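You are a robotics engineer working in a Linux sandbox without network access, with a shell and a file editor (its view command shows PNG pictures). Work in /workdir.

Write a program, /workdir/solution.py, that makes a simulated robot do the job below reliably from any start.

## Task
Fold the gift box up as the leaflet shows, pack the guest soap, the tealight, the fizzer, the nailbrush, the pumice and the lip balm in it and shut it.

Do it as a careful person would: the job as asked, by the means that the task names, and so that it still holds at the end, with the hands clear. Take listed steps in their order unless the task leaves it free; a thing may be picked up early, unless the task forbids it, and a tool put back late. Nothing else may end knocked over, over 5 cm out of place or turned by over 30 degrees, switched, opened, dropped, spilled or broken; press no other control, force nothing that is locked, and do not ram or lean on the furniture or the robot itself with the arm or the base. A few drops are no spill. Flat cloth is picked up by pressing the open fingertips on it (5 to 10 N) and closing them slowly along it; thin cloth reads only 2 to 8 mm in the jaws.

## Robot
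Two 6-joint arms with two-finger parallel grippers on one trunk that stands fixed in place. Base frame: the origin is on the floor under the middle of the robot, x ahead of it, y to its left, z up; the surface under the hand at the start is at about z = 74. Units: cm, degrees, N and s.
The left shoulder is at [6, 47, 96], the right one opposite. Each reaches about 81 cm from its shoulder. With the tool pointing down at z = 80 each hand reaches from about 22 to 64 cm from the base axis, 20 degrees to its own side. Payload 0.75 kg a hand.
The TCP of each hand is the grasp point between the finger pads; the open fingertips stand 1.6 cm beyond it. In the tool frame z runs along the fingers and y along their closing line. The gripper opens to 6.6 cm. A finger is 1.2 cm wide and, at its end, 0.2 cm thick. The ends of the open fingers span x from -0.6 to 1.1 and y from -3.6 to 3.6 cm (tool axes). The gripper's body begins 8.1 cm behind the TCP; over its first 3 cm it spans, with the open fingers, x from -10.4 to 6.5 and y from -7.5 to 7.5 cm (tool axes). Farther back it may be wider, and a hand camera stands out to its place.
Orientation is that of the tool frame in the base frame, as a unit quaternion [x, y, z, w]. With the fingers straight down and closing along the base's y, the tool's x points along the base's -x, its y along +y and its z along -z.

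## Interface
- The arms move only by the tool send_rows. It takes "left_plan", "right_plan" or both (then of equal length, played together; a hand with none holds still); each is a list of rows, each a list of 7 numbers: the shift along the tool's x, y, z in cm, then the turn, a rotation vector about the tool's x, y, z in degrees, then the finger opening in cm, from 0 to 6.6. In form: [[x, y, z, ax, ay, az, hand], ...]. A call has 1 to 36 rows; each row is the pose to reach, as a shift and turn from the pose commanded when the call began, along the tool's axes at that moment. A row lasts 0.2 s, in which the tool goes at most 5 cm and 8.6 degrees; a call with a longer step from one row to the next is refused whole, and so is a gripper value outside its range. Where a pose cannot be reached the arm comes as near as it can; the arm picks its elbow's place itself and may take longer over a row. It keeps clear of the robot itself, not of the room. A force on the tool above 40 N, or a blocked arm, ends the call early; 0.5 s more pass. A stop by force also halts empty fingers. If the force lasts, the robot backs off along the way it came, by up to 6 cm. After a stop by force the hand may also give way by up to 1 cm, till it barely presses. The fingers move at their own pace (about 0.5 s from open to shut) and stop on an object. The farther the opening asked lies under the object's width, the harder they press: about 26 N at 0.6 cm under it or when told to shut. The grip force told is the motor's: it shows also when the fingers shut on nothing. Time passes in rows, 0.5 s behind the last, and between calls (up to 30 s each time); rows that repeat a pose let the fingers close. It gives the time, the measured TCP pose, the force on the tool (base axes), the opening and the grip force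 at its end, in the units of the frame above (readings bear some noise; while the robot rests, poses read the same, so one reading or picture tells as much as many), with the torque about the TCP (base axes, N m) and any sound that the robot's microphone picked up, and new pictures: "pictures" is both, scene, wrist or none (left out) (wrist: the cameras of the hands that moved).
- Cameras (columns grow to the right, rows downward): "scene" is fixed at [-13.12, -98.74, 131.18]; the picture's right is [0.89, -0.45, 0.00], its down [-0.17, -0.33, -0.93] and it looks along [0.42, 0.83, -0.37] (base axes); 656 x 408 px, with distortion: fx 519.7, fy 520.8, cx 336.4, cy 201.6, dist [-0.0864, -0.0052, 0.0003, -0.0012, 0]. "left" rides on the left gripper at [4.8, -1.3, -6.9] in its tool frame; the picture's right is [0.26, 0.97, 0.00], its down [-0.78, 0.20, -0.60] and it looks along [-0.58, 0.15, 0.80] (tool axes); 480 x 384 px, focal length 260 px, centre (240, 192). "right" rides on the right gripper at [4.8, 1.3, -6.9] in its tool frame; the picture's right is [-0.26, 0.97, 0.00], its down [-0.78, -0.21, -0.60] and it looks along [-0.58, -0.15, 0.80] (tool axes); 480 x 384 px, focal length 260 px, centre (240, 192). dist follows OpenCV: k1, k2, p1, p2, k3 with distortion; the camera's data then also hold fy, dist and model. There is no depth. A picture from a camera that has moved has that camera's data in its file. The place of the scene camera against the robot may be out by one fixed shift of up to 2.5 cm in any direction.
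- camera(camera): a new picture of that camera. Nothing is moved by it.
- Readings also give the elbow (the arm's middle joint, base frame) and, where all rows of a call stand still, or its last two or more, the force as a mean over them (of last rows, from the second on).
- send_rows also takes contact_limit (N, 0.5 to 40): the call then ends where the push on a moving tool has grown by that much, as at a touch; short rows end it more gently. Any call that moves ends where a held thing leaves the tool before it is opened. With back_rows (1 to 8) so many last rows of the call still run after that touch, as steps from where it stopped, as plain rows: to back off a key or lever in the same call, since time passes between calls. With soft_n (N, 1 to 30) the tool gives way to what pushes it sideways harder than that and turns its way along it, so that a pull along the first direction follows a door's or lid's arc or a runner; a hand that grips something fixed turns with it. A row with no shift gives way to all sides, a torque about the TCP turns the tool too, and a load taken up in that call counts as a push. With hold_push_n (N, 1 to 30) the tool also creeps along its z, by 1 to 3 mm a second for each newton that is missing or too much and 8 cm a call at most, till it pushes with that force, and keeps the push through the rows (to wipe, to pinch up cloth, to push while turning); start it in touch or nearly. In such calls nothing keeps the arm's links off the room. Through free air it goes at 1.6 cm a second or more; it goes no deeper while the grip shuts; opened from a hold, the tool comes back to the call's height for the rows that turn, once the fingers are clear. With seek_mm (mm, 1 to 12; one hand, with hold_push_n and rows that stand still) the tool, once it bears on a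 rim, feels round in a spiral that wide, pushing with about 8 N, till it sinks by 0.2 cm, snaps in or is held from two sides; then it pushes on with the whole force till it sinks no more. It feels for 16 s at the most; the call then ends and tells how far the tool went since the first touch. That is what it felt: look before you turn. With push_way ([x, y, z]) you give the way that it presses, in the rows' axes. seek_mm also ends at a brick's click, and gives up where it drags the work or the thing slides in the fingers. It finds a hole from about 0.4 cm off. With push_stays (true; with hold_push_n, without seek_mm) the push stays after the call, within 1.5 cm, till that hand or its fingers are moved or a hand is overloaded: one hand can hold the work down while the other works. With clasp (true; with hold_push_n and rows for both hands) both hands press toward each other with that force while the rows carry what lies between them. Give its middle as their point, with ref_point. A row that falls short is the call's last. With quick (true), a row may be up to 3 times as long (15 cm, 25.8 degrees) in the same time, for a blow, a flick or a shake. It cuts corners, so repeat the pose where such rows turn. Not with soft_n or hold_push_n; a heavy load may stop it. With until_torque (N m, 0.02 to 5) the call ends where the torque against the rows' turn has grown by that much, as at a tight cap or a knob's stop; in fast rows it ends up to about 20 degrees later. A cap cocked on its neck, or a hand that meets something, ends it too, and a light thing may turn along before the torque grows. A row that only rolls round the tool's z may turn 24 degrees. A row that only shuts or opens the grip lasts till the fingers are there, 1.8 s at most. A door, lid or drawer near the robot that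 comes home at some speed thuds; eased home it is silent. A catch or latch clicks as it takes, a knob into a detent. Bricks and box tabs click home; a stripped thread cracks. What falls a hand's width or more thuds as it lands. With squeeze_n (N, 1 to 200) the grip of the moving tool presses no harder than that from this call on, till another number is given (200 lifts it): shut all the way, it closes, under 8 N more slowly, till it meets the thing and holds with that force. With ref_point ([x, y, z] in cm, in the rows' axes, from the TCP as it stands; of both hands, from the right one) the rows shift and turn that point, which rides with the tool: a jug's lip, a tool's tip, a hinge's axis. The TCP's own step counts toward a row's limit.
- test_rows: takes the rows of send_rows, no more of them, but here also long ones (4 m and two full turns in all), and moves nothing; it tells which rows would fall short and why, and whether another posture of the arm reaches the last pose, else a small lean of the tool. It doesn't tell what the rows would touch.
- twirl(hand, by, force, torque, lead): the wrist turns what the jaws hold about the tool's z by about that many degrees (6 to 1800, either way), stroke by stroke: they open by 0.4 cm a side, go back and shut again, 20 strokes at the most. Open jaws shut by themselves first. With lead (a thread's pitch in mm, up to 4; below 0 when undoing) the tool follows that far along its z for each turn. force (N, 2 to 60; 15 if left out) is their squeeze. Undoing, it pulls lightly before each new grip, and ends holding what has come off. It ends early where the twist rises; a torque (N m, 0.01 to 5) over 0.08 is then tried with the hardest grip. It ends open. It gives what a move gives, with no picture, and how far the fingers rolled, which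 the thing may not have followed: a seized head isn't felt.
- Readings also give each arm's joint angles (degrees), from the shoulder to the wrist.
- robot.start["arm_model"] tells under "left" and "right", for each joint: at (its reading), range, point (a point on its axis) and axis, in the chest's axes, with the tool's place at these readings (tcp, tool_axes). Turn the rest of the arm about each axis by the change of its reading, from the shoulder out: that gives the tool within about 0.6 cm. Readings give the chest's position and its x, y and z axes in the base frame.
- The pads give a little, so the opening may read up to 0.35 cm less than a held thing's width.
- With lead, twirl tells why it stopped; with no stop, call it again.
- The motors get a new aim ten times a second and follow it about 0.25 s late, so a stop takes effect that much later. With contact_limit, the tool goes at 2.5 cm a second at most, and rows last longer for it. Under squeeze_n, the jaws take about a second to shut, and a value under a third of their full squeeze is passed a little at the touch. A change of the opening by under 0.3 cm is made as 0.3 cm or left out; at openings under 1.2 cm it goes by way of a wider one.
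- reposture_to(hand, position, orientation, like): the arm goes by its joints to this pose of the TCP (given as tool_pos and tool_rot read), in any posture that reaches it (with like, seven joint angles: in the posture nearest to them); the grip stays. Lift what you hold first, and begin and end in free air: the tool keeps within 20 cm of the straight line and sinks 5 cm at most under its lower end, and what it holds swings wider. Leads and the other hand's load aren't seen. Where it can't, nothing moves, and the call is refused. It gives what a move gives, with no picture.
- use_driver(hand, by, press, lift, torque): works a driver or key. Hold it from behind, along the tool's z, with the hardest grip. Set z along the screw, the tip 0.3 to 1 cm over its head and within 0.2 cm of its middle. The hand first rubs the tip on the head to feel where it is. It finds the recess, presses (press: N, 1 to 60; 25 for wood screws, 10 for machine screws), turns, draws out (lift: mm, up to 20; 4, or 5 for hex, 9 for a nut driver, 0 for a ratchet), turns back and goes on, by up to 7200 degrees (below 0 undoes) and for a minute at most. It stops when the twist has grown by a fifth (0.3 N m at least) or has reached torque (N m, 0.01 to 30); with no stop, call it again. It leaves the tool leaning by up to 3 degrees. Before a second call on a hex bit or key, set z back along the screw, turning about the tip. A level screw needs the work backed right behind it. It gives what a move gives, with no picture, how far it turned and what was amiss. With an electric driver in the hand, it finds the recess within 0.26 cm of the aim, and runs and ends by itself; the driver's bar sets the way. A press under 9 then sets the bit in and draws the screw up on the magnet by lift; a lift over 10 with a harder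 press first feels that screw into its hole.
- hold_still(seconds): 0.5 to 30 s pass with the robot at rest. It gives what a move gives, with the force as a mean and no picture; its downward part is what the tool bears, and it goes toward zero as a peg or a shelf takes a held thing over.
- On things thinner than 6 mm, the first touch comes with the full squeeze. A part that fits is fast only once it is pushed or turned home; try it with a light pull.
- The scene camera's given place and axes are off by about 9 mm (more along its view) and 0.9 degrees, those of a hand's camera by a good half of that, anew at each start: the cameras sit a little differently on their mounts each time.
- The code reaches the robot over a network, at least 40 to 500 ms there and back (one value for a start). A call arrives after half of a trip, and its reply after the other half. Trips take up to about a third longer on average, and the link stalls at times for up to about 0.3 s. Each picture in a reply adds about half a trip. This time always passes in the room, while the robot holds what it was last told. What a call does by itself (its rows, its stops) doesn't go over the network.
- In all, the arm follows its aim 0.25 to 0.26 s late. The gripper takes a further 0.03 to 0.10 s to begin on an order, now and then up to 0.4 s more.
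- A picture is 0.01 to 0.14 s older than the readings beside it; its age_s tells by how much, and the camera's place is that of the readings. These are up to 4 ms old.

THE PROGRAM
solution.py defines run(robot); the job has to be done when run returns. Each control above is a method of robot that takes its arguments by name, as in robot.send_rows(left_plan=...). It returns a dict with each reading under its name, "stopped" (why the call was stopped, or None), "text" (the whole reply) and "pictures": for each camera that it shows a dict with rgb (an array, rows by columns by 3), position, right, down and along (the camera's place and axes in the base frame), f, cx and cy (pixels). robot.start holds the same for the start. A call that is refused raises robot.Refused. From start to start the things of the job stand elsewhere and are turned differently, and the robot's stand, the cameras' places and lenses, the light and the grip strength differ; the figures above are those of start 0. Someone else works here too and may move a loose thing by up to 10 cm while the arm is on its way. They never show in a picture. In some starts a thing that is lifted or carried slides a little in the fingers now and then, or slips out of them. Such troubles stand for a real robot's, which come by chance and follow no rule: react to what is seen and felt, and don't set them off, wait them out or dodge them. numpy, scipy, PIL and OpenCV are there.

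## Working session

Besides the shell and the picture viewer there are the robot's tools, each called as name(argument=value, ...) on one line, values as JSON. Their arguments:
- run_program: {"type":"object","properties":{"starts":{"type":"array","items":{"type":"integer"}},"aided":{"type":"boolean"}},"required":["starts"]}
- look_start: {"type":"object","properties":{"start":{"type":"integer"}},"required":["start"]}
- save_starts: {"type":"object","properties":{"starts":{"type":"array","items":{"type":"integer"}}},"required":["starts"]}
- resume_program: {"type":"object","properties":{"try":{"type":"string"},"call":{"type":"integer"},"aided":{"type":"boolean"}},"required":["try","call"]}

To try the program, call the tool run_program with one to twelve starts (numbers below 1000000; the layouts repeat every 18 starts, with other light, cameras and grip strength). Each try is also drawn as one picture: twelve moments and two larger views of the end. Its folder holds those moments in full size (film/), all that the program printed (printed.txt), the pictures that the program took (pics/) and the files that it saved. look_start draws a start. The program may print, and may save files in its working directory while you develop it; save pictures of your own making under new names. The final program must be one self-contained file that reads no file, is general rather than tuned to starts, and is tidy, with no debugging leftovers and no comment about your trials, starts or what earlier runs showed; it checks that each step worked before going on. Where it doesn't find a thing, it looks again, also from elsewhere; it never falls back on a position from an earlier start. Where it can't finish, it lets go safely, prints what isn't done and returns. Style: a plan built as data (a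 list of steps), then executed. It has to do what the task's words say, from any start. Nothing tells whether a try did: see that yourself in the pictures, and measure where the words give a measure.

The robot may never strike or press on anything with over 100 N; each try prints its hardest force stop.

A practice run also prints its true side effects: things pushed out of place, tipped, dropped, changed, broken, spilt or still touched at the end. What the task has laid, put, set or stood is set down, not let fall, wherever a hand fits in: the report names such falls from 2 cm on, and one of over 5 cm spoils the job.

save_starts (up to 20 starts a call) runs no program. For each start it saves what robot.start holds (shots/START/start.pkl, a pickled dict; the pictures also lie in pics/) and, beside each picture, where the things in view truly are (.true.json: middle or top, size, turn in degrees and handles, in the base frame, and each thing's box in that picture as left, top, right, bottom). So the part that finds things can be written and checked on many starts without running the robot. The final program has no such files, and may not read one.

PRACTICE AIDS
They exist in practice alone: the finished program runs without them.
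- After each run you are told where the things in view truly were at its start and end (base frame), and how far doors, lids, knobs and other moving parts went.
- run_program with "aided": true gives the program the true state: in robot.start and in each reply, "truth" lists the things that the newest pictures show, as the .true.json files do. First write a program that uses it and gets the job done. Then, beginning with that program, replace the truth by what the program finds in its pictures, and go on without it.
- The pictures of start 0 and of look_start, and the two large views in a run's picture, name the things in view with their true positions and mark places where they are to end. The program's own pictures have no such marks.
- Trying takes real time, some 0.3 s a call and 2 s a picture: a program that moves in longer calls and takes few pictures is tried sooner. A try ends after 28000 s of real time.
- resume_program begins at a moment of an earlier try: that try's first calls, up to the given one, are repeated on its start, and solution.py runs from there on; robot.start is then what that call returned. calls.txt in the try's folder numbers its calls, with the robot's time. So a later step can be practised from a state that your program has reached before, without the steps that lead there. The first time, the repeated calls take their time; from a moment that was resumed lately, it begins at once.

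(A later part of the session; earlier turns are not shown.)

```bash
cd /workdir && cat src/j_work.py
```

```text
# ---------------------------------------------------------------- moving among the things on the table

HOME = vec(25, -5, 90, 0, 80, 0)
UNCHARTED = vec(72, 0, 88), np.eye(3), vec(14, 40, 14)


class Bench:
    """Both hands at the box: what is known of the table, and the moves that all steps are made of."""

    def __init__(self, hands):
        self.hands = hands
        self.box = None
        self.doubts = dict.fromkeys(PANELS, 0.0)
        self.edge = 38.0
        self.leaflet = UNCHARTED
        self.wares = {}
        self.packed = {}
        self.holder = None
        self.depth = dict.fromkeys(hands.arms, 0.0)
        self.turned, self.tried = None, []

    def things(self, without=None):
        """What stands on the table beside the box, as blocks."""
        return [self.leaflet] + [WARES[name].block(place) for name, place in self.wares.items() if name != without]

    def blocks(self, spare=0.0):
        return [(middle, axes, half + spare) for middle, axes, half in self.box.blocks() + self.things()]

    # ------------------------------------------------------------ through free air

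    def leg(self, arm, begin, end, opening, blocks):
        """A free course between two postures, with the shoulder raised as far as it has to be, or None."""
        times = np.linspace(0, 1, 17)
        for lift in (0, 5, 12, 22, 32):
            course = begin + np.outer(times, end - begin) - np.outer(lift * np.sin(np.pi * times), (0, 1, 0, 0, 0, 0))
            tips, rots = map(np.array, zip(*map(arm.pose, course)))
            free = np.min([*room(tips, rots, opening, blocks), apart(tips, rots, opening, self.hands.other(arm))], 0)
            if np.all(free > np.minimum(1.5, np.minimum(free[0] + 4 * times, free[-1] + 4 - 4 * times)) - 0.05):
                return course

    def route(self, arm, q, opening, spare):
        """Rows that take an arm through free air to these readings, or None; the fingers move in the middle of the way."""
        blocks = self.blocks(spare)

        def ways_out(joints, gap):
            """Courses that lead from a posture into freer air."""
            yield [joints[None]]
            tip, rot = arm.pose(joints)
            for way in (6 * UP, -7 * rot[:, 2], 6 * UP - 8 * rot[:, 2], 14 * UP, 16 * UP - 12 * rot[:, 2],
                        vec(6, 0, 12), vec(8, -8 * arm.sign, 8), vec(-5, -8 * arm.sign, 14)):
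                there, margin = arm.reach(tip + way, rot)
                first = self.leg(arm, joints, there, gap, blocks) if margin > 0 else None
                if first is not None:
                    yield [first]
                    second = self.leg(arm, there, np.append(HOME[:5], there[5]), gap, blocks)
                    if second is not None:
                        yield [first, second]

        ends = [], []
        for options in zip_longest(ways_out(arm.aim, arm.opening), ways_out(q, opening)):
            for side, option in enumerate(options):
                if option is None:
                    continue
                ends[side].append(option)
                for out, back in product(*([option] if k == side else ends[k] for k in (0, 1))):
                    middle = self.leg(arm, out[-1][-1], back[-1][-1], max(opening, arm.opening), blocks)
                    if middle is not None:
                        parts = ([(course, arm.opening) for course in out] + [(middle, opening)]
                                 + [(course[::-1], opening) for course in back[::-1]])
                        return [row for course, gap in parts if len(course) > 1
                                for row in self.hands.follow(arm, course, gap)]

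    def play(self, plans, rest=0, **options):
        if not self.hands.play(plans, rest, **options):
            raise Failed(self.hands.reply["stopped"] or "a hand fell short of its path")

    def travel(self, arm, q, opening, spare=0.0, picture=False):
        """Take an arm to these readings; the other one makes way unless it holds the box."""
        if self.holder and self.holder[0] is arm:
            self.let_go()
        self.hands.anchor(arm)
        rows, other = self.route(arm, q, opening, spare), self.hands.other(arm)
        if rows is None and not self.holder:
            self.hands.anchor(other)
            self.play({other: self.route(other, np.append(HOME[:5], other.aim[5]), other.opening, spare)})
            rows = self.route(arm, q, opening, spare)
        if rows is None:
            raise Failed("the %s hand finds no free way" % arm.name)
        self.play({arm: rows}, 2 * picture, pictures="wrist" if picture else None)

    def park(self, arm):
        if np.abs(arm.aim - HOME)[:5].max() > 1:
            self.travel(arm, np.append(HOME[:5], arm.aim[5]), arm.opening)

    def withdraw(self, arm):
        """Open the fingers on what they hold and lift the hand out, the way that has the most room."""
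        opening = max(arm.opening, min(arm.gap + 1, WIDE_OPEN) if arm.gap > 0.12 else 0)
        tip, rot = arm.pose()
        options = [(sum(min(room(tip + share * way, rot, opening, self.blocks())) for share in (0.3, 0.6, 1)), k, way)
                   for k, way in enumerate((6 * UP, -6 * rot[:, 2], 4 * UP - 3 * rot[:, 2], *(4 * UP + 3 * np.cross(UP, w)
                                            for w in (rot[:, 0], -rot[:, 0], rot[:, 1], -rot[:, 1]))))
                   if arm.reach(tip + way, rot)[1] > 0]
        arm.steady = False
        if options and min(room(tip, rot, opening, self.blocks())) < 3:
            self.hands.move(arm, [(tip, rot, opening)] * 3 + [(tip + max(options)[2], rot)], 5, squeeze_n=200)

    def recover(self):
        """Bring both hands into free air, the holding one last."""
        arms = sorted(self.hands.arms, key=lambda arm: arm.steady)
        self.holder, self.depth = None, dict.fromkeys(arms, 0.0)
        for move, arm in product((self.withdraw, self.park), arms):
            with suppress(Failed, self.hands.robot.Refused):
                move(arm)

    # ------------------------------------------------------------ keeping the box in sight

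    def expect(self, angles, doubt):
        self.box = self.box.bent(angles)
        self.doubts |= dict.fromkeys(angles, doubt)

    def glance(self, arm, search=False):
        """Follow the box in the picture that an arm's camera has now. Says whether it fits."""
        view = self.hands.view(arm)
        box, doubts, share = track(view, self.box, self.doubts, 0.7)
        if share < 0.5 and search:
            place = match_box(view.card_map(), self.box, view.camera[0], 13, 45)
            box, doubts, share = track(view, self.box.at(place), self.doubts, 1.2)
        if share >= 0.5:
            self.box, self.doubts = box, {name: doubt and max(doubt, 2.0) for name, doubt in doubts.items()}
        return share >= 0.5

    def look(self, *panels, busy=None):
        """Look at the box, from elsewhere if need be, till it is made out and the angles of some panels are known."""
        arms = [arm for arm in self.hands.arms if arm is not busy and not arm.steady]
        used = []
        for _ in range(4):
            targets = np.concatenate([self.box.corners(name) for name in ("base", *panels)])
            options = []
            for arm in arms:
                q, eyes, seen = vantages(arm, self.hands.other(arm), targets, self.blocks(), (25, 32, 39))
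                worth = seen.mean(1) - 0.002 * np.abs(q - arm.aim).max(1)
                for name in panels:
                    sight = self.box.on(name, PANELS[name].length) - eyes
                    worth += 15 * np.abs(sight @ self.box.frame(name)[1][:, 0]) / np.sum(sight ** 2, 1) / len(panels)
                for eye in used:
                    worth -= np.exp(-np.linalg.norm(eyes - eye, axis=1) / 10)
                options += [(worth.max(), arm, q[worth.argmax()], eyes[worth.argmax()])] if len(q) else []
            if not options:
                break
            _, arm, q, eye = max(options, key=lambda option: option[0])
            used.append(eye)
            self.travel(arm, q, WIDE_OPEN, picture=True)
            if self.glance(arm, search=True) and all(self.doubts[name] < 5 for name in panels):
                return
        raise Failed("the box is not made out")

    def arrive(self, arm, stroke, turn_of_hand):
        """Take a hand to the start of a stroke, and make sure that the box still lies where it did."""
        planned = self.box.place
        self.enter(arm, stroke, turn_of_hand, picture=True)
        if not self.glance(arm):
            self.look()
            self.check_place(planned)
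            if not self.holder:
                self.park(self.hands.other(arm))
            self.enter(arm, stroke, turn_of_hand)
        self.check_place(planned)

    def check_place(self, planned):
        if np.linalg.norm(wrap(self.box.place - planned) / (1.5, 1.5, 8)) > 1:
            raise Failed("the box has moved")

    def scout(self, arm, targets, count, ranges):
        """Views from which an arm's camera covers some points of the table."""
        q, _, seen = vantages(arm, self.hands.other(arm), targets, self.blocks(), ranges)
        wanted = np.ones(len(targets))
        for _ in range(min(count, len(q))):
            k = (seen @ wanted / len(targets) - 0.0006 * np.abs(q - arm.aim).max(1)).argmax()
            self.travel(arm, q[k], WIDE_OPEN, picture=True)
            wanted[seen[k]] *= 0.2
            seen[np.abs(q - q[k]).max(1) < 25] = False
            yield self.hands.view(arm)

    # ------------------------------------------------------------ in touch

    def aim(self, arm, stroke, turn_of_hand, touch):
        tip, rot = stroke.pose(touch, turn_of_hand)
        return *arm.pressing(tip + self.depth[arm] * UP, rot, touch.force), touch.opening

    def run(self, arm, stroke, turn_of_hand, touches, speed=5.0, rest=1, **options):
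        """Play touches of a stroke, while the holding hand leans against their level push."""
        plans = {arm: []}
        for touch in touches:
            rows = self.hands.line(arm, [self.aim(arm, stroke, turn_of_hand, touch)], speed, (plans[arm] or [None])[-1])
            plans[arm] += rows
            if self.holder and self.holder[0] is not arm:
                other, hold, held = self.holder
                press = hold.touches[-1]
                press = press._replace(force=press.force - touch.force * (0.6, 0.6, 0))
                begin = plans[other][-1][0] if plans.setdefault(other, []) else other.aim
                end = other.reach(*self.aim(other, hold, held, press)[:2])[0]
                plans[other] += [(begin + (end - begin) * (k + 1) / len(rows), other.opening) for k in range(len(rows))]
        self.play({mover: rows for mover, rows in plans.items()
                   if mover is arm or max(np.abs(q - mover.aim).max() for q, _ in rows) > 0.15}, rest, **options)

    def miss(self, arm, stroke, touch):
        """How far the fingertip is from where a touch wants it."""
        tip, rot = arm.pose()
        return tip - self.depth[arm] * UP - stroke.pose(touch, touch.pitch.T @ rot)[0]

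    def keep_up(self, arm, stroke, touch, extra):
        """How far the fingertip lags behind a touch, and the force to add to the next one, given that added to this."""
        way = unit(touch.force)
        lag = -self.miss(arm, stroke, touch) @ way
        give = (arm.pose(arm.joints + arm.give(arm.joints) @ way)[0] - arm.pose()[0]) @ way
        return lag, np.clip(extra + 0.6 * lag / give, -0.7 * np.linalg.norm(touch.force), 14)

    def drive(self, arm, stroke, turn_of_hand, touches):
        """Play touches one by one and adapt the push so that the fingertip keeps up."""
        extra = 0.0
        for k, touch in enumerate(touches + touches[-1:] * 3):
            self.run(arm, stroke, turn_of_hand, [touch.harder(extra)], 6.0, 0)
            lag, extra = self.keep_up(arm, stroke, touch, extra)
            if k >= len(touches) - 1 and lag < 0.25:
                break

    def drive_both(self, workers, pairs):
        """Play pairs of touches with both arms, each with its stroke and turn, and adapt the second one's push."""
        extra = 0.0
        for first, second in pairs:
            ends = {arm: arm.reach(*self.aim(arm, stroke, turn_of_hand, touch)[:2])[0]
                    for (arm, stroke, turn_of_hand), touch in zip(workers, (first, second.harder(extra)))}
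            self.play({arm: [(arm.aim + (q - arm.aim) * share, 0) for share in (0.33, 0.67, 1)]
                       for arm, q in ends.items()}, 1)
            extra = self.keep_up(*workers[1][:2], second, extra)[1]

    def enter(self, arm, stroke, turn_of_hand, **options):
        first = stroke.touches[0]
        self.travel(arm, arm.reach(*stroke.pose(first, turn_of_hand))[0], first.opening, **options)

    def let_go(self):
        """The holding hand leaves the box."""
        if self.holder:
            arm, hold, turn_of_hand = self.holder
            self.park(self.hands.other(arm))
            arm.steady, self.holder = False, None
            self.run(arm, hold, turn_of_hand, [hold.touches[-2], hold.touches[-3], hold.touches[1]], 8, 0)
        self.depth = dict.fromkeys(self.hands.arms, 0.0)

    # ------------------------------------------------------------ bringing the box to where the hands can work

    def can_go(self, place):
        """Whether the box stays on the table and off the other things, at a place and on its way there."""
        rim = (edge_points(self.box, np.arange(0, len(EDGE_POINTS), 4))[0] - self.box.point(0, 0))
        step = vec(*(place - self.box.place)[:2], wrap(place[2] - self.box.place[2]))
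        gaps = [distance(rim @ rot_z(share * step[2]).T + self.box.point(0, 0) + share * step * (1, 1, 0),
                         self.things()).min() for share in np.linspace(0, 1, 7)]
        return place[0] > self.edge + 6.5 and min(gaps) >= min(gaps[0], 1.0)

    def ferry(self, place):
        """The best worth, arm, stroke and turn of the hand with which the box is taken to a place."""
        sides = [side for side in ("right side", "left side") if self.box.angles[side] > 75]
        options = [(0.0, None, None, None)]
        for arm, stroke in product(self.hands.arms, [carrying(self.box, side, place) for side in sides]
                                   or [sliding(self.box, place)]):
            turns, worth = rank(arm, stroke, self.things())
            options += [(worth[0], arm, stroke, turns[0])] if len(turns) else []
        return max(options, key=lambda option: option[0])

    def station(self, worth_at, liked):
        """A place that the box can be taken to, near a liked one, that is worth more than the present one, or None.
        The liked one is given for a lid toward the robot's right."""
        here, flat = self.box.place, max(self.box.angles["right side"], self.box.angles["left side"]) <= 75
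        places = np.array(list(product(np.arange(34, 52, 1.5), np.arange(-15, 16, 2.5), np.arange(140, 221, 10.0))))
        costs = np.linalg.norm((places - liked) / (2, 5, 12), axis=1)
        if cos(here[2]) > 0:
            places = places * (1, -1, -1) + (0, 0, 180)
        if flat:
            costs[np.abs(wrap(places[:, 2] - here[2])) > np.abs(wrap(places[:, 2] - here[2])).min()] = np.inf
            places[:, 2] = here[2]
        costs += 0.3 * np.linalg.norm(wrap(places - here) / (2, 5, 12), axis=1)
        costs[np.linalg.norm(wrap(places - here) / (1, 1, 5), axis=1) < 1] = np.inf
        best, tried = (worth_at(self.box) + 0.03, None), 0
        while best[0] < 0.33 and tried < 40 and np.isfinite(costs.min()):
            place = places[costs.argmin()]
            costs[costs.argmin()] = np.inf
            if self.can_go(place):
                tried += 1
                worth = worth_at(self.box.at(place))
                if worth > best[0] and self.ferry(place)[0] > 0.1:
                    best = worth, place
                costs += (0.8 if worth < 0.1 else 0.2) * np.exp(-np.sum((wrap(places - place) / (2, 5, 12)) ** 2, 1))
        return best[1]

    def shift(self, place):
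        _, arm, stroke, turn_of_hand = self.ferry(place)
        self.park(self.hands.other(arm))
        self.arrive(arm, stroke, turn_of_hand)
        touches = stroke.touches[1:]
        self.run(arm, stroke, turn_of_hand, touches[:1], 8, 1)
        self.run(arm, stroke, turn_of_hand, touches[1:2], 8, 0)
        self.run(arm, stroke, turn_of_hand, touches[2:3], 3, 3)
        begin = arm.pose()[0]
        try:
            self.run(arm, stroke, turn_of_hand, touches[3:-2], 4, 2)
        finally:
            done = np.linalg.norm(arm.pose()[0] - begin) / (np.linalg.norm(touches[-3].point - touches[2].point) + 1e-6)
            self.box = self.box.at(place if done > 0.8 else self.box.place + done * wrap(place - self.box.place))
        self.run(arm, stroke, turn_of_hand, touches[-2:-1], 3, 2)
        self.run(arm, stroke, turn_of_hand, touches[-1:], 8, 0)
        self.look()

    def settle(self, worth_at, liked):
        """Leave the box where it is if the place is worth enough, else take it to a better one."""
        self.let_go()
        for enough in (0.25, 0.15, 0.1):
            place = None if worth_at(self.box) >= enough else self.station(worth_at, liked)
            if place is None:
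                return
            self.shift(place)

    def prepare(self, make, liked):
        """Bring the box to where the stroke and a hold that make gives can be done, put the hold on and bring the
        working hand to its start. Gives that arm and its turn, which is unlike those that failed at this step."""
        @cache
        def shared(box):
            work, holds = make(box)
            if work is None:
                return 0, None
            fresh = np.ones(len(work.turns), bool)
            for failed in self.tried:
                fresh &= np.einsum("nij,ij->n", work.turns, rot_z(box.place[2]) @ failed) < 1 + 2 * cos(12)
            work = work._replace(turns=work.turns[fresh])
            holds = [hold for hold in holds if hold.touches[-1].point[0] > self.edge + 1]
            return *cast(self.hands.arms, work, holds, self.things()), work

        self.settle(lambda box: shared(box)[0], liked)
        if shared(self.box)[1] is None:
            self.tried = []
            raise Failed("no way is found for the hands")
        _, arm, turn_of_hand, held, hold, work = shared(self.box)
        other = self.hands.other(arm)
        self.turned = rot_z(-self.box.place[2]) @ turn_of_hand
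        self.park(arm)
        self.arrive(other, hold, held)
        shift = self.box.point(0, 0) - hold.touches[0].box.point(0, 0)
        hold = hold._replace(touches=[touch._replace(point=touch.point + shift) for touch in hold.touches])
        self.run(other, hold, held, hold.touches[1:2] * 2 + hold.touches[-3:-2], 10)
        self.run(other, hold, held, hold.touches[-2:], 3)
        self.holder, other.steady = (other, hold, held), True
        self.arrive(arm, work, turn_of_hand)
        return arm, turn_of_hand
```

```bash
cd /workdir && cat src/k_steps.py src/l_plan.py
```

```text
# ---------------------------------------------------------------- the steps

def chart_table(bench):
    """Calibrate on the flat box, then find the table's edge, the leaflet and the things to pack."""
    place, views = survey(bench.hands)
    bench.box = Box(place)
    for arm in bench.hands.arms:
        bench.park(arm)
    for arm in bench.hands.arms:
        views += bench.scout(arm, table_side(arm, 24), 3, (36, 44, 52))
        bench.park(arm)
    chart = Chart(views, 0, bench.edge)
    bench.edge = min(chart.near_edge(), place[0] - 8)
    bench.leaflet = chart.leaflet(bench.edge)
    bench.wares = find_wares(views, WARES, bench.edge, bench.blocks())
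    for name in WARES:
        if name not in bench.wares:
            search(bench, name)


def table_side(arm, edge):
    return np.array([(x, -arm.sign * y, TABLE) for x in np.arange(edge, 77, 4) for y in range(10, 55, 4)])


def side_of(panel):
    return 1 if panel.startswith("right") else -1 if panel.startswith("left") else 0


def overhang(bench, box, panel, along):
    """Whether a flat panel's edge hangs over that of the table; None where the two are too close to tell."""
    ends = [box.on(panel, PANELS[panel].length + away, along)[0] - bench.edge for away in (0, 1.3)]
    return True if max(ends) < -1.2 else False if min(ends) > 1 else None


def pry(bench, arm, turn_of_hand, panel, along, hinge, push):
    """Lift a flat panel by its edge till its crease keeps it off the table."""
    for aside, harder in ((0, 0), (0, 0), (0.7, 2), (-0.7, 0), (0, 3), (0.7, -2)):
        hanging = bool(overhang(bench, bench.box, panel, along))
        stroke = prying(bench.box, panel, along + aside, hinge, push + harder, hanging)
        touches = stroke.touches
        bench.run(arm, stroke, turn_of_hand, touches[1:3])
        if not hanging:
            bench.depth[arm] += np.clip(bench.miss(arm, stroke, touches[2])[2], -0.8, 0.8)
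        bench.run(arm, stroke, turn_of_hand, touches[3:7])
        at_edge = bench.miss(arm, stroke, touches[6])
        bench.run(arm, stroke, turn_of_hand, touches[7:13], 1.2)
        slipped = (bench.miss(arm, stroke, touches[12]) - at_edge) @ stroke.facing > 1.5
        bench.run(arm, stroke, turn_of_hand, touches[13:] + touches[:1], 8, 2, pictures="wrist")
        bench.expect({hinge: bench.box.angles[hinge] + (0 if slipped else 9)}, 8)
        if slipped and bench.glance(arm) and bench.box.angles[hinge] < 3:
            continue
        bench.look(hinge)
        if lifted(bench.box, panel):
            return
        bench.enter(arm, stroke, turn_of_hand)
    raise Failed("the %s stays flat" % hinge)


def lifted(box, panel):
    return box.on(panel, PANELS[panel].length, 0, -CARD / 2)[2] > TABLE + 0.5


def fold_up(bench, panel, along, holds, bend, least, station):
    """Pry a panel up and bend it so far over that it springs back to at least an angle."""
    if bench.box.angles[panel] >= least:
        return
    if bench.box.angles[panel] > 60:
        bend = min(bend + 10, 170)

    def make(box):
        stroke, hanging = bending(box.bent({panel: max(box.angles[panel], 12)}), panel, along, bend), overhang(
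            bench, box, panel, along)
        if not lifted(box, panel):
            first = prying(box, panel, along, panel, 10, hanging)
            stroke = None if hanging is None else first._replace(touches=first.touches + stroke.touches)
        return stroke, [holding(box, -side_of(panel) * x, y, 23) for x, y in holds]

    arm, turn_of_hand = bench.prepare(make, station)
    if not lifted(bench.box, panel):
        pry(bench, arm, turn_of_hand, panel, along, panel, 10)
    for _ in range(3):
        stroke = bending(bench.box, panel, along, bend)
        bench.enter(arm, stroke, turn_of_hand)
        bench.expect({panel: 0.6 * (bend - 13)}, 90)
        bench.run(arm, stroke, turn_of_hand, stroke.touches[1:-10])
        bench.expect({ear: -20 for ear in family(panel)[1:]}, 45)
        bench.drive(arm, stroke, turn_of_hand, stroke.touches[-10:-5])
        bench.run(arm, stroke, turn_of_hand, stroke.touches[-5:])
        bench.look(panel)
        if bench.box.angles[panel] >= least or not lifted(bench.box, panel):
            break
        if bench.box.angles[panel] > least - 25:
            bend = min(bend + (least + 4 - bench.box.angles[panel]) / 0.6, 172)
    if bench.box.angles[panel] < least - 3:
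        raise Failed("the %s springs back too far" % panel)


def turn_in(bench, ear, station):
    """Sweep an ear in so far that it springs back to about square."""
    end = np.sign(PANELS[ear].crease[1])
    side, bend = PANELS[ear].parent, 155
    if bench.doubts[ear] > 5:
        bench.look(ear)
    if bench.box.angles[ear] >= 78:
        return
    arm, turn_of_hand = bench.prepare(lambda box: (sweeping(box, ear, bend), [
        holding(box, -side_of(ear) * x, -end * y, 15) for x, y in ((2, 2), (4, 3.5), (0, 4))]), station)
    for _ in range(3):
        stroke = sweeping(bench.box, ear, bend)
        bench.enter(arm, stroke, turn_of_hand)
        bench.expect({ear: 50}, 100)
        bench.expect({side: bench.box.angles[side]}, 6)
        bench.run(arm, stroke, turn_of_hand, stroke.touches[1:10], 8, 3)
        bench.run(arm, stroke, turn_of_hand, stroke.touches[10:], 7)
        bench.expect({ear: 88}, 100)
        bench.look(ear)
        if bench.box.angles[ear] >= 78:
            return
        bend = min(bend + 8, 170)
    raise Failed("the %s springs back too far" % ear)


def front_locked(box):
    return box.angles["front wall"] > 82 and box.angles["wall top"] + box.angles["inner wall"] > 168


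def lock_front(bench, station):
    """Raise the front wall, roll its inner half over the ears and click its tabs into the base."""
    if front_locked(bench.box):
        return
    if not lifted(bench.box, "inner wall"):
        arm, turn_of_hand = bench.prepare(lambda box: (prying(box, "inner wall", 0, "front wall", 8, False),
                                                       [holding(box, 0, y, 20) for y in (4, 6)]), station)
        pry(bench, arm, turn_of_hand, "inner wall", 0, "front wall", 8)
    arm, turn_of_hand = bench.prepare(lambda box: (rolling(box), [holding(box, 0, y, 22) for y in (1, 3, 5)]), station)
    stroke, touches = rolling(bench.box), locking(bench.box)

    def run(part, speed=3, rest=1, **options):
        """The wall comes and goes between the fingers, which the robot takes for a thing that was lost."""
        for _ in range(3):
            try:
                return bench.run(arm, stroke, turn_of_hand, part, speed, rest, **options)
            except Failed as trouble:
                if "left the tool" not in str(trouble):
                    raise
                part = part[-1:]

    bench.hands.clicks = 0
    bench.expect(rolled(50, 70), 90)
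    run(stroke.touches[1:7])
    for touch in stroke.touches[7:]:
        run([touch])
    run(touches[:1], rest=3)
    run(touches[1:3], 5, 2)
    run(touches[3:4], rest=5, squeeze_n=10)
    for touch in touches[4:7]:
        run([touch], rest=2)
        if bench.hands.clicks > 1:
            break
    run(touches[7:9], 5, 2, squeeze_n=200)
    run(touches[9:11], 5, 3)
    if bench.hands.clicks:
        run(touches[11:13], rest=2)
    run(touches[13:], 6)
    bench.look("front wall")
    if not front_locked(bench.box):
        raise Failed("the front wall is not locked")


def with_base_holds(stroke):
    """A stroke on the lid and holds on the base that are out of the lid's way."""
    states = sorted((touch.box for touch in stroke.touches), key=lid_slope)[-3:]
    return stroke, [holding(stroke.touches[0].box, 0, y, 18, states) for y in (-2, 0)] + [
        steadying(stroke.touches[0].box, 0, 18, states)]


def lid_slope(box):
    return box.angles["back wall"] + box.angles["lid"]


def raise_back(bench, wing, station):
    """Swing the lid up by a wing to start the back wall's crease, then push the back wall upright."""
    if lid_slope(bench.box) < 14:
        arm, turn_of_hand = bench.prepare(lambda box: with_base_holds(hoisting(box, wing)), station)
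        stroke = hoisting(bench.box, wing)
        bench.expect({"back wall": 22}, 30)
        bench.expect({"lid": 0}, 2)
        for first, last, rest in ((1, 2, 1), (2, 3, 4), (3, 9, 1), (9, 11, 0), (11, 12, 3), (12, 13, 0)):
            bench.run(arm, stroke, turn_of_hand, stroke.touches[first:last], rest=rest)
        bench.look("back wall", "lid")
        if lid_slope(bench.box) < 14:
            raise Failed("the back wall stays flat")
    if lid_slope(bench.box) < 35:
        arm, turn_of_hand = bench.prepare(lambda box: with_base_holds(raising(box)), station)
        stroke = raising(bench.box)
        bench.expect({"back wall": 40}, 25)
        bench.expect({"lid": 5, "flap": bench.box.angles["flap"]}, 4)
        bench.run(arm, stroke, turn_of_hand, stroke.touches[1:-4])
        bench.run(arm, stroke, turn_of_hand, stroke.touches[-4:], 8)
        bench.look("back wall", "lid")
        if lid_slope(bench.box) < 35:
            raise Failed("the back wall sinks back")


def lid_shut(box):
    return box.angles["back wall"] > 80 and box.angles["back wall"] + box.angles["lid"] > 174


def shutting_strokes(box):
    return shutting(box), [steadying(box, 0, 18, [touch.box for touch in lowering(box)[-3:]])]


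def lid_under(bench, arm):
    """The lid's angle as the fingertip that presses on it tells."""
    _, y, z = (arm.pose()[0] - bench.box.point(0, 7.3, 4.84)) @ rot_z(bench.box.place[2])
    return 94.6 - heading((-y, z))


def shut_lid(bench, station):
    """Push the lid over, tuck its flap in behind the front wall and press it down."""
    if lid_shut(bench.box):
        return
    if bench.box.angles["lid"] > 25:
        bench.expect({"flap": 60}, 70)
        bench.look("flap")
    arm, turn_of_hand = bench.prepare(shutting_strokes, station)
    stroke, touches = shutting(bench.box), lowering(bench.box)
    other, hold, held = bench.holder
    bench.expect({"back wall": 60, "lid": 50}, 90)
    bench.run(arm, stroke, turn_of_hand, touches[1:], 4)
    other.steady, bench.holder = False, None
    clear = Touch(bench.box.point(0, -10.5, 8.5), bench.box)
    bench.run(other, hold, held, [hold.touches[-3], clear], 6)
    for fold in (115, 122, 130):
        lid, flap = lid_under(bench, arm), bench.box.angles["flap"]
        bench.expect({"back wall": 90, "lid": lid}, 90)
        bench.run(other, hold, held, [on_flap(bench.box, lid, flap, 0, away) for away in (1.5, 0)], 4)
        bench.drive_both(((arm, stroke, turn_of_hand), (other, hold, held)), tucking(bench.box, fold))
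        bench.run(other, hold, held, [clear], 5)
        bench.run(arm, stroke, turn_of_hand, pressing_shut(bench.box)[:1], 3)
        if lid_under(bench, arm) > 79:
            break
        bench.run(arm, stroke, turn_of_hand, touches[-1:], 3)
    else:
        raise Failed("the flap does not go in")
    for touch in pressing_shut(bench.box)[1:]:
        bench.run(arm, stroke, turn_of_hand, [touch], 3)
    bench.expect({"back wall": 88, "lid": 93}, 90)
    bench.expect({"flap": 86}, 2)
    bench.park(other)
    bench.look("lid")
    if not lid_shut(bench.box):
        raise Failed("the lid does not stay shut")


# ---------------------------------------------------------------- packing

GRIP = 10


def inside(box, place):
    return bool(np.all(np.abs((place - box.place)[:2] @ rot_z(box.place[2])[:2, :2]) < (9, 7.4)))


def contents(bench, box):
    return [WARES[name].block(slot_place(box, slot)) for name, slot in bench.packed.items()]


def sight_ware(bench, views, name, reach=3):
    """Note where views show a thing, and any other that is not packed yet. Says whether they show it.
    Within a reach of where it last lay its shape is enough, for it may have turned over."""
    names = [other for other in WARES if other not in bench.packed]
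    found = find_wares(views, names, bench.edge, bench.box.blocks() + [bench.leaflet])
    if name not in found:
        found |= find_inside(views[-1], name, bench.box, contents(bench, bench.box))
    if name not in found:
        likes = find_wares(views, [name], bench.edge, bench.box.blocks() + bench.things(name), 0.2)
        found |= {name: place for place in likes.values() if np.hypot(*(place - bench.wares.get(name, 0))[:2]) < reach}
    bench.wares |= {other: place for other, place in found.items() if other == name or other not in bench.wares
                    or np.hypot(*(place - bench.wares[other])[:2]) < 12}
    return name in found


def search(bench, name):
    """Look for a thing round where it last lay, then all over the table. Says whether it was found."""
    areas = [(arm, table_side(arm, bench.edge + 2), 4, (30, 38, 46)) for arm in bench.hands.arms]
    if name in bench.wares:
        last = vec(*bench.wares[name][:2], TABLE)
        areas.sort(key=lambda area: area[0].sign * last[1])
        areas[:0] = [(areas[0][0], middle + vec(*product((-8, 0, 8), (-8, 0, 8), (0,))), 2, (28, 35, 42))
                     for middle in (last, bench.box.point(0, 0))]
    views = []
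    for arm, *area in areas:
        bench.park(bench.hands.other(arm))
        for view in bench.scout(arm, *area):
            views.append(view)
            if sight_ware(bench, [view], name):
                return True
    return bool(views) and sight_ware(bench, views, name, np.inf)


def slot_place(box, slot):
    return vec(*box.point(*slot[:2])[:2], box.place[2] + slot[2])


def lean_of(turns):
    """How far hands lean about their closing line, toward their camera's side or away from it."""
    return np.round(np.degrees(np.arcsin(turns[..., 2, 0])))


class Haul(NamedTuple):
    """A thing's way to a target in the box or on the table; the fingers close across it, or askew by an angle."""
    name: str
    target: tuple
    boxed: bool
    skew: float = 0

    @property
    def width(self):
        return WARES[self.name].size[1 if abs(self.skew) < 45 else 0]

    def held_by(self, arm):
        return -0.6 < arm.gap - self.width < 0.6 + abs(self.skew) / 30

    def stroke(self, box, place, play):
        yaws = range(0, 360, 15) if WARES[self.name].round else (0, 180)
        turns = ramps(rot_z(place[2] + self.skew)[:, 1], (0,), yaws, range(0, 46, 9))
        return handling(box, vec(*place[:2], TABLE + CARD * inside(box, place)), turns,
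                        min(self.width + play + abs(self.skew) / 25, WIDE_OPEN))

    def taking(self, box, place):
        return self.stroke(box, place, 1.2 if inside(box, place) else 2.4)

    def putting(self, box):
        return self.stroke(box, slot_place(box, self.target) if self.boxed else vec(*self.target), 0.5)


def share_haul(bench, box, haul):
    """The best worth, arm and turns of its hand for a haul; the hand leans alike at both ends."""
    best = 0.0, None, None, None
    things = bench.things(haul.name) + contents(bench, box)
    for arm in bench.hands.arms:
        takes, taking = rank(arm, haul.taking(box, bench.wares[haul.name]), things)
        if len(takes):
            puts, putting = rank(arm, haul.putting(box), things)
            worth = (0.8 * np.minimum(taking[:, None], putting) + 0.1 * (taking[:, None] + putting)
                     - 0.002 * np.abs(lean_of(puts))) * (lean_of(takes)[:, None] == lean_of(puts))
            if worth.size and worth.max() > best[0]:
                i, k = np.unravel_index(worth.argmax(), worth.shape)
                best = worth.max(), arm, takes[i], puts[k]
    return best


def take_ware(bench, haul):
    """Grip a thing where it lies. Gives the arm, its stroke and its hand's turns for both ends of the haul."""
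    name = haul.name
    for _ in range(4):
        _, arm, take, put = share_haul(bench, bench.box, haul)
        if arm is None:
            raise Failed("no way is found to move the %s" % name)
        planned = bench.wares[name]
        bench.park(bench.hands.other(arm))
        bench.enter(arm, haul.taking(bench.box, planned), take, picture=True)
        if not sight_ware(bench, [bench.hands.view(arm)], name) and not search(bench, name):
            raise Failed("the %s is not found" % name)
        twist = wrap(2 * (bench.wares[name] - planned)[2]) / 2
        if np.hypot(*(bench.wares[name] - planned)[:2]) < 1.5 and abs(twist) < 15:
            break
    else:
        raise Failed("the %s does not lie still" % name)
    stroke, take = haul.taking(bench.box, bench.wares[name]), rot_z(twist) @ take
    _, near, down = stroke.touches
    bench.enter(arm, stroke, take)
    bench.run(arm, stroke, take, [near, down], 7, 2)
    bench.run(arm, stroke, take, [down._replace(opening=0.01)], rest=7, squeeze_n=GRIP)
    if not haul.held_by(arm):
        raise Failed("the %s is not in the fingers" % name)
    return arm, stroke, take, put


def bring(bench, arm, stroke, turn_of_hand, **options):
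    bench.travel(arm, arm.reach(*stroke.pose(stroke.touches[0], turn_of_hand))[0], 0.01, 1.5, **options)


def lay_ware(bench, haul, arm, stroke, turn_of_hand):
    """Set the held thing down from above, and lift the hand off it."""
    above, near, down = stroke.touches
    bench.run(arm, stroke, turn_of_hand, [touch._replace(opening=0.01)
                                          for touch in (above, near, down._replace(force=-1.5 * UP))], 6, 2)
    if not haul.held_by(arm):
        raise Failed("the %s has slipped out" % haul.name)
    bench.run(arm, stroke, turn_of_hand, [down], rest=3)
    bench.run(arm, stroke, turn_of_hand, [near, above], 8, 0, squeeze_n=200)
    bench.run(arm, stroke, turn_of_hand, [above._replace(opening=WIDE_OPEN)], rest=3, pictures="wrist")


def carry_ware(bench, haul):
    """Take a thing to its target, or after a trouble back to where it lay. Gives the arm, which is left above it."""
    arm, stroke, take, put = take_ware(bench, haul)
    planned = bench.box.place
    try:
        bench.run(arm, stroke, take, [stroke.touches[0]._replace(opening=0.01)], 10, 0)
        bring(bench, arm, haul.putting(bench.box), put, picture=haul.boxed)
        if haul.boxed and not bench.glance(arm):
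            bench.look(busy=arm)
            bench.park(bench.hands.other(arm))
        bench.check_place(planned)
        lay_ware(bench, haul, arm, haul.putting(bench.box), put)
    except (Failed, bench.hands.robot.Refused):
        if haul.held_by(arm):
            tip, rot = arm.pose()
            bench.hands.move(arm, [(np.maximum(tip, (-np.inf, -np.inf, TABLE + 8.5)), rot)])
            bring(bench, arm, stroke, take)
            lay_ware(bench, haul, arm, stroke, take)
        else:
            bench.wares[haul.name] = vec(*arm.pose()[0][:2], 0)
        raise
    return arm


def fetch(bench, name):
    """Move a thing that the hand reaches only at a slant to a free spot nearer to its arm."""
    place = bench.wares[name]
    spots = np.array(list(product(np.arange(bench.edge + 7, 54, 2), np.sign(place[1]) * np.arange(20, 50, 2), (TABLE,))))
    spots = spots[distance(spots, bench.box.blocks() + bench.things(name)) > 7]
    spots = spots[np.argsort(np.hypot(spots[:, 0] - 44, np.abs(spots[:, 1]) - 38))[:12:4]]
    hauls = [Haul(name, (*spot[:2], angle), False, skew) for spot in spots for angle, skew in (
        [(0, 0)] if WARES[name].round else product((0, 45, -45, 90), (0, 15, -15, 30, -30, 90, 78, 102)))]
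    if not hauls:
        raise Failed("there is no free spot for the %s" % name)
    haul = max(hauls, key=lambda h: share_haul(bench, bench.box, h)[0] / (1 + abs(h.skew) / 60))
    carry_ware(bench, haul)
    bench.wares[name] = vec(*haul.target)


def pack(bench, name, slot):
    """Lay a thing in its place in the box."""
    haul = Haul(name, slot, True)
    if name not in bench.wares and not search(bench, name):
        raise Failed("the %s is not found" % name)
    place = bench.wares[name]
    if not inside(bench.box, place):
        stroke = haul.taking(Box((-100, 0, 0)), place)
        upright = stroke._replace(turns=stroke.turns[np.abs(lean_of(stroke.turns)) < 20])
        if max(rank(arm, upright, bench.things(name))[1].max(initial=0) for arm in bench.hands.arms) < 0.2:
            fetch(bench, name)
        lid_side = bench.wares[name][1] * bench.box.way(0, 1)[1] > 0
        bench.settle(lambda box: share_haul(bench, box, haul)[0], (37, -7 if lid_side else 7, 180))
    if inside(bench.box, place) and not share_haul(bench, bench.box, haul)[0]:
        slot = wrap(place - bench.box.place) @ rot_z(bench.box.place[2])
    else:
        arm = carry_ware(bench, haul)
        bench.glance(arm)
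        if covered(bench.hands.view(arm), bench.box.point(*slot[:2], CARD + 1.6)) < -0.5:
            raise Failed("the %s is not in its place" % name)
    del bench.wares[name]
    bench.packed[name] = slot


# ---------------------------------------------------------------- the plan

class Step(NamedTuple):
    what: str
    action: Callable
    arguments: tuple = ()


MIDDLE = 40, 0, 180
SLOTS = {"guest soap": (-4.6, 3.0, 90), "tealight": (5.5, -2.4, 0), "fizzer": (1.1, -2.4, 0),
         "nailbrush": (0.0, 3.0, 90), "pumice": (4.7, 3.0, 90), "lip balm": (-4.3, -3.0, 0)}


def make_plan(box):
    """The steps of the job. Each fold names the place of the box at which the arms reach it best."""
    near, far = ("right", "left") if cos(box.place[2]) < 0 else ("left", "right")
    side_holds, wing_holds, flap_holds = ((3, 0), (6, 0)), ((3, 17), (3, 14), (0, 13)), ((0, 15), (0, 13.5))
    return [
        Step("fold up the near side", fold_up, (near + " side", 0, side_holds, 163, 85, (42, 0, 180))),
        Step("fold up the far side", fold_up, (far + " side", 0, side_holds, 163, 85, (37, 0, 180))),
        *(Step("turn in the %s front ear" % side, turn_in, (side + " front ear", MIDDLE)) for side in (far, near)),
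        Step("roll the front wall over and lock it", lock_front, (MIDDLE,)),
        *(Step("turn in the %s back ear" % side, turn_in, (side + " back ear", MIDDLE)) for side in (far, near)),
        Step("fold the far wing of the lid", fold_up, (far + " wing", -0.8, wing_holds, 168, 89, (40, 8, 170))),
        Step("fold the flap of the lid", fold_up, ("flap", 0, flap_holds, 118, 58, (40, 8, 175))),
        Step("fold the near wing of the lid", fold_up, (near + " wing", -0.8, wing_holds, 168, 89, (40, 10, 188))),
        Step("raise the back wall", raise_back, (near + " wing", MIDDLE)),
        *(Step("pack the " + name, pack, (name, slot)) for name, slot in SLOTS.items()),
        Step("shut the lid", shut_lid, (MIDDLE,))]


def attempt(bench, step, tries=4):
    """Do a step; after a trouble get the hands clear, look again and go on from what is seen."""
    bench.tried = []
    for count in range(tries):
        bench.turned = None
        try:
            if count and bench.box:
                bench.look(*(name for name, doubt in bench.doubts.items() if doubt > 5))
            step.action(bench, *step.arguments)
            return True
        except (Failed, bench.hands.robot.Refused) as trouble:
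            print("Trying to %s: %s." % (step.what, trouble))
            bench.tried += [] if bench.turned is None else [bench.turned]
            bench.recover()
    return False


def finish(bench):
    bench.let_go()
    for arm in bench.hands.arms:
        bench.park(arm)


def run(robot):
    bench = Bench(Hands(robot))
    if not attempt(bench, Step("find the box and the things", chart_table)):
        print("Nothing is done: the box was not found.")
        return
    plan = make_plan(bench.box)
    while plan and attempt(bench, plan[0]):
        plan.pop(0)
    attempt(bench, Step("take the hands clear", finish), 1)
    print("Not done: %s." % "; ".join(step.what for step in plan) if plan else "The box is folded, packed and shut.")
```

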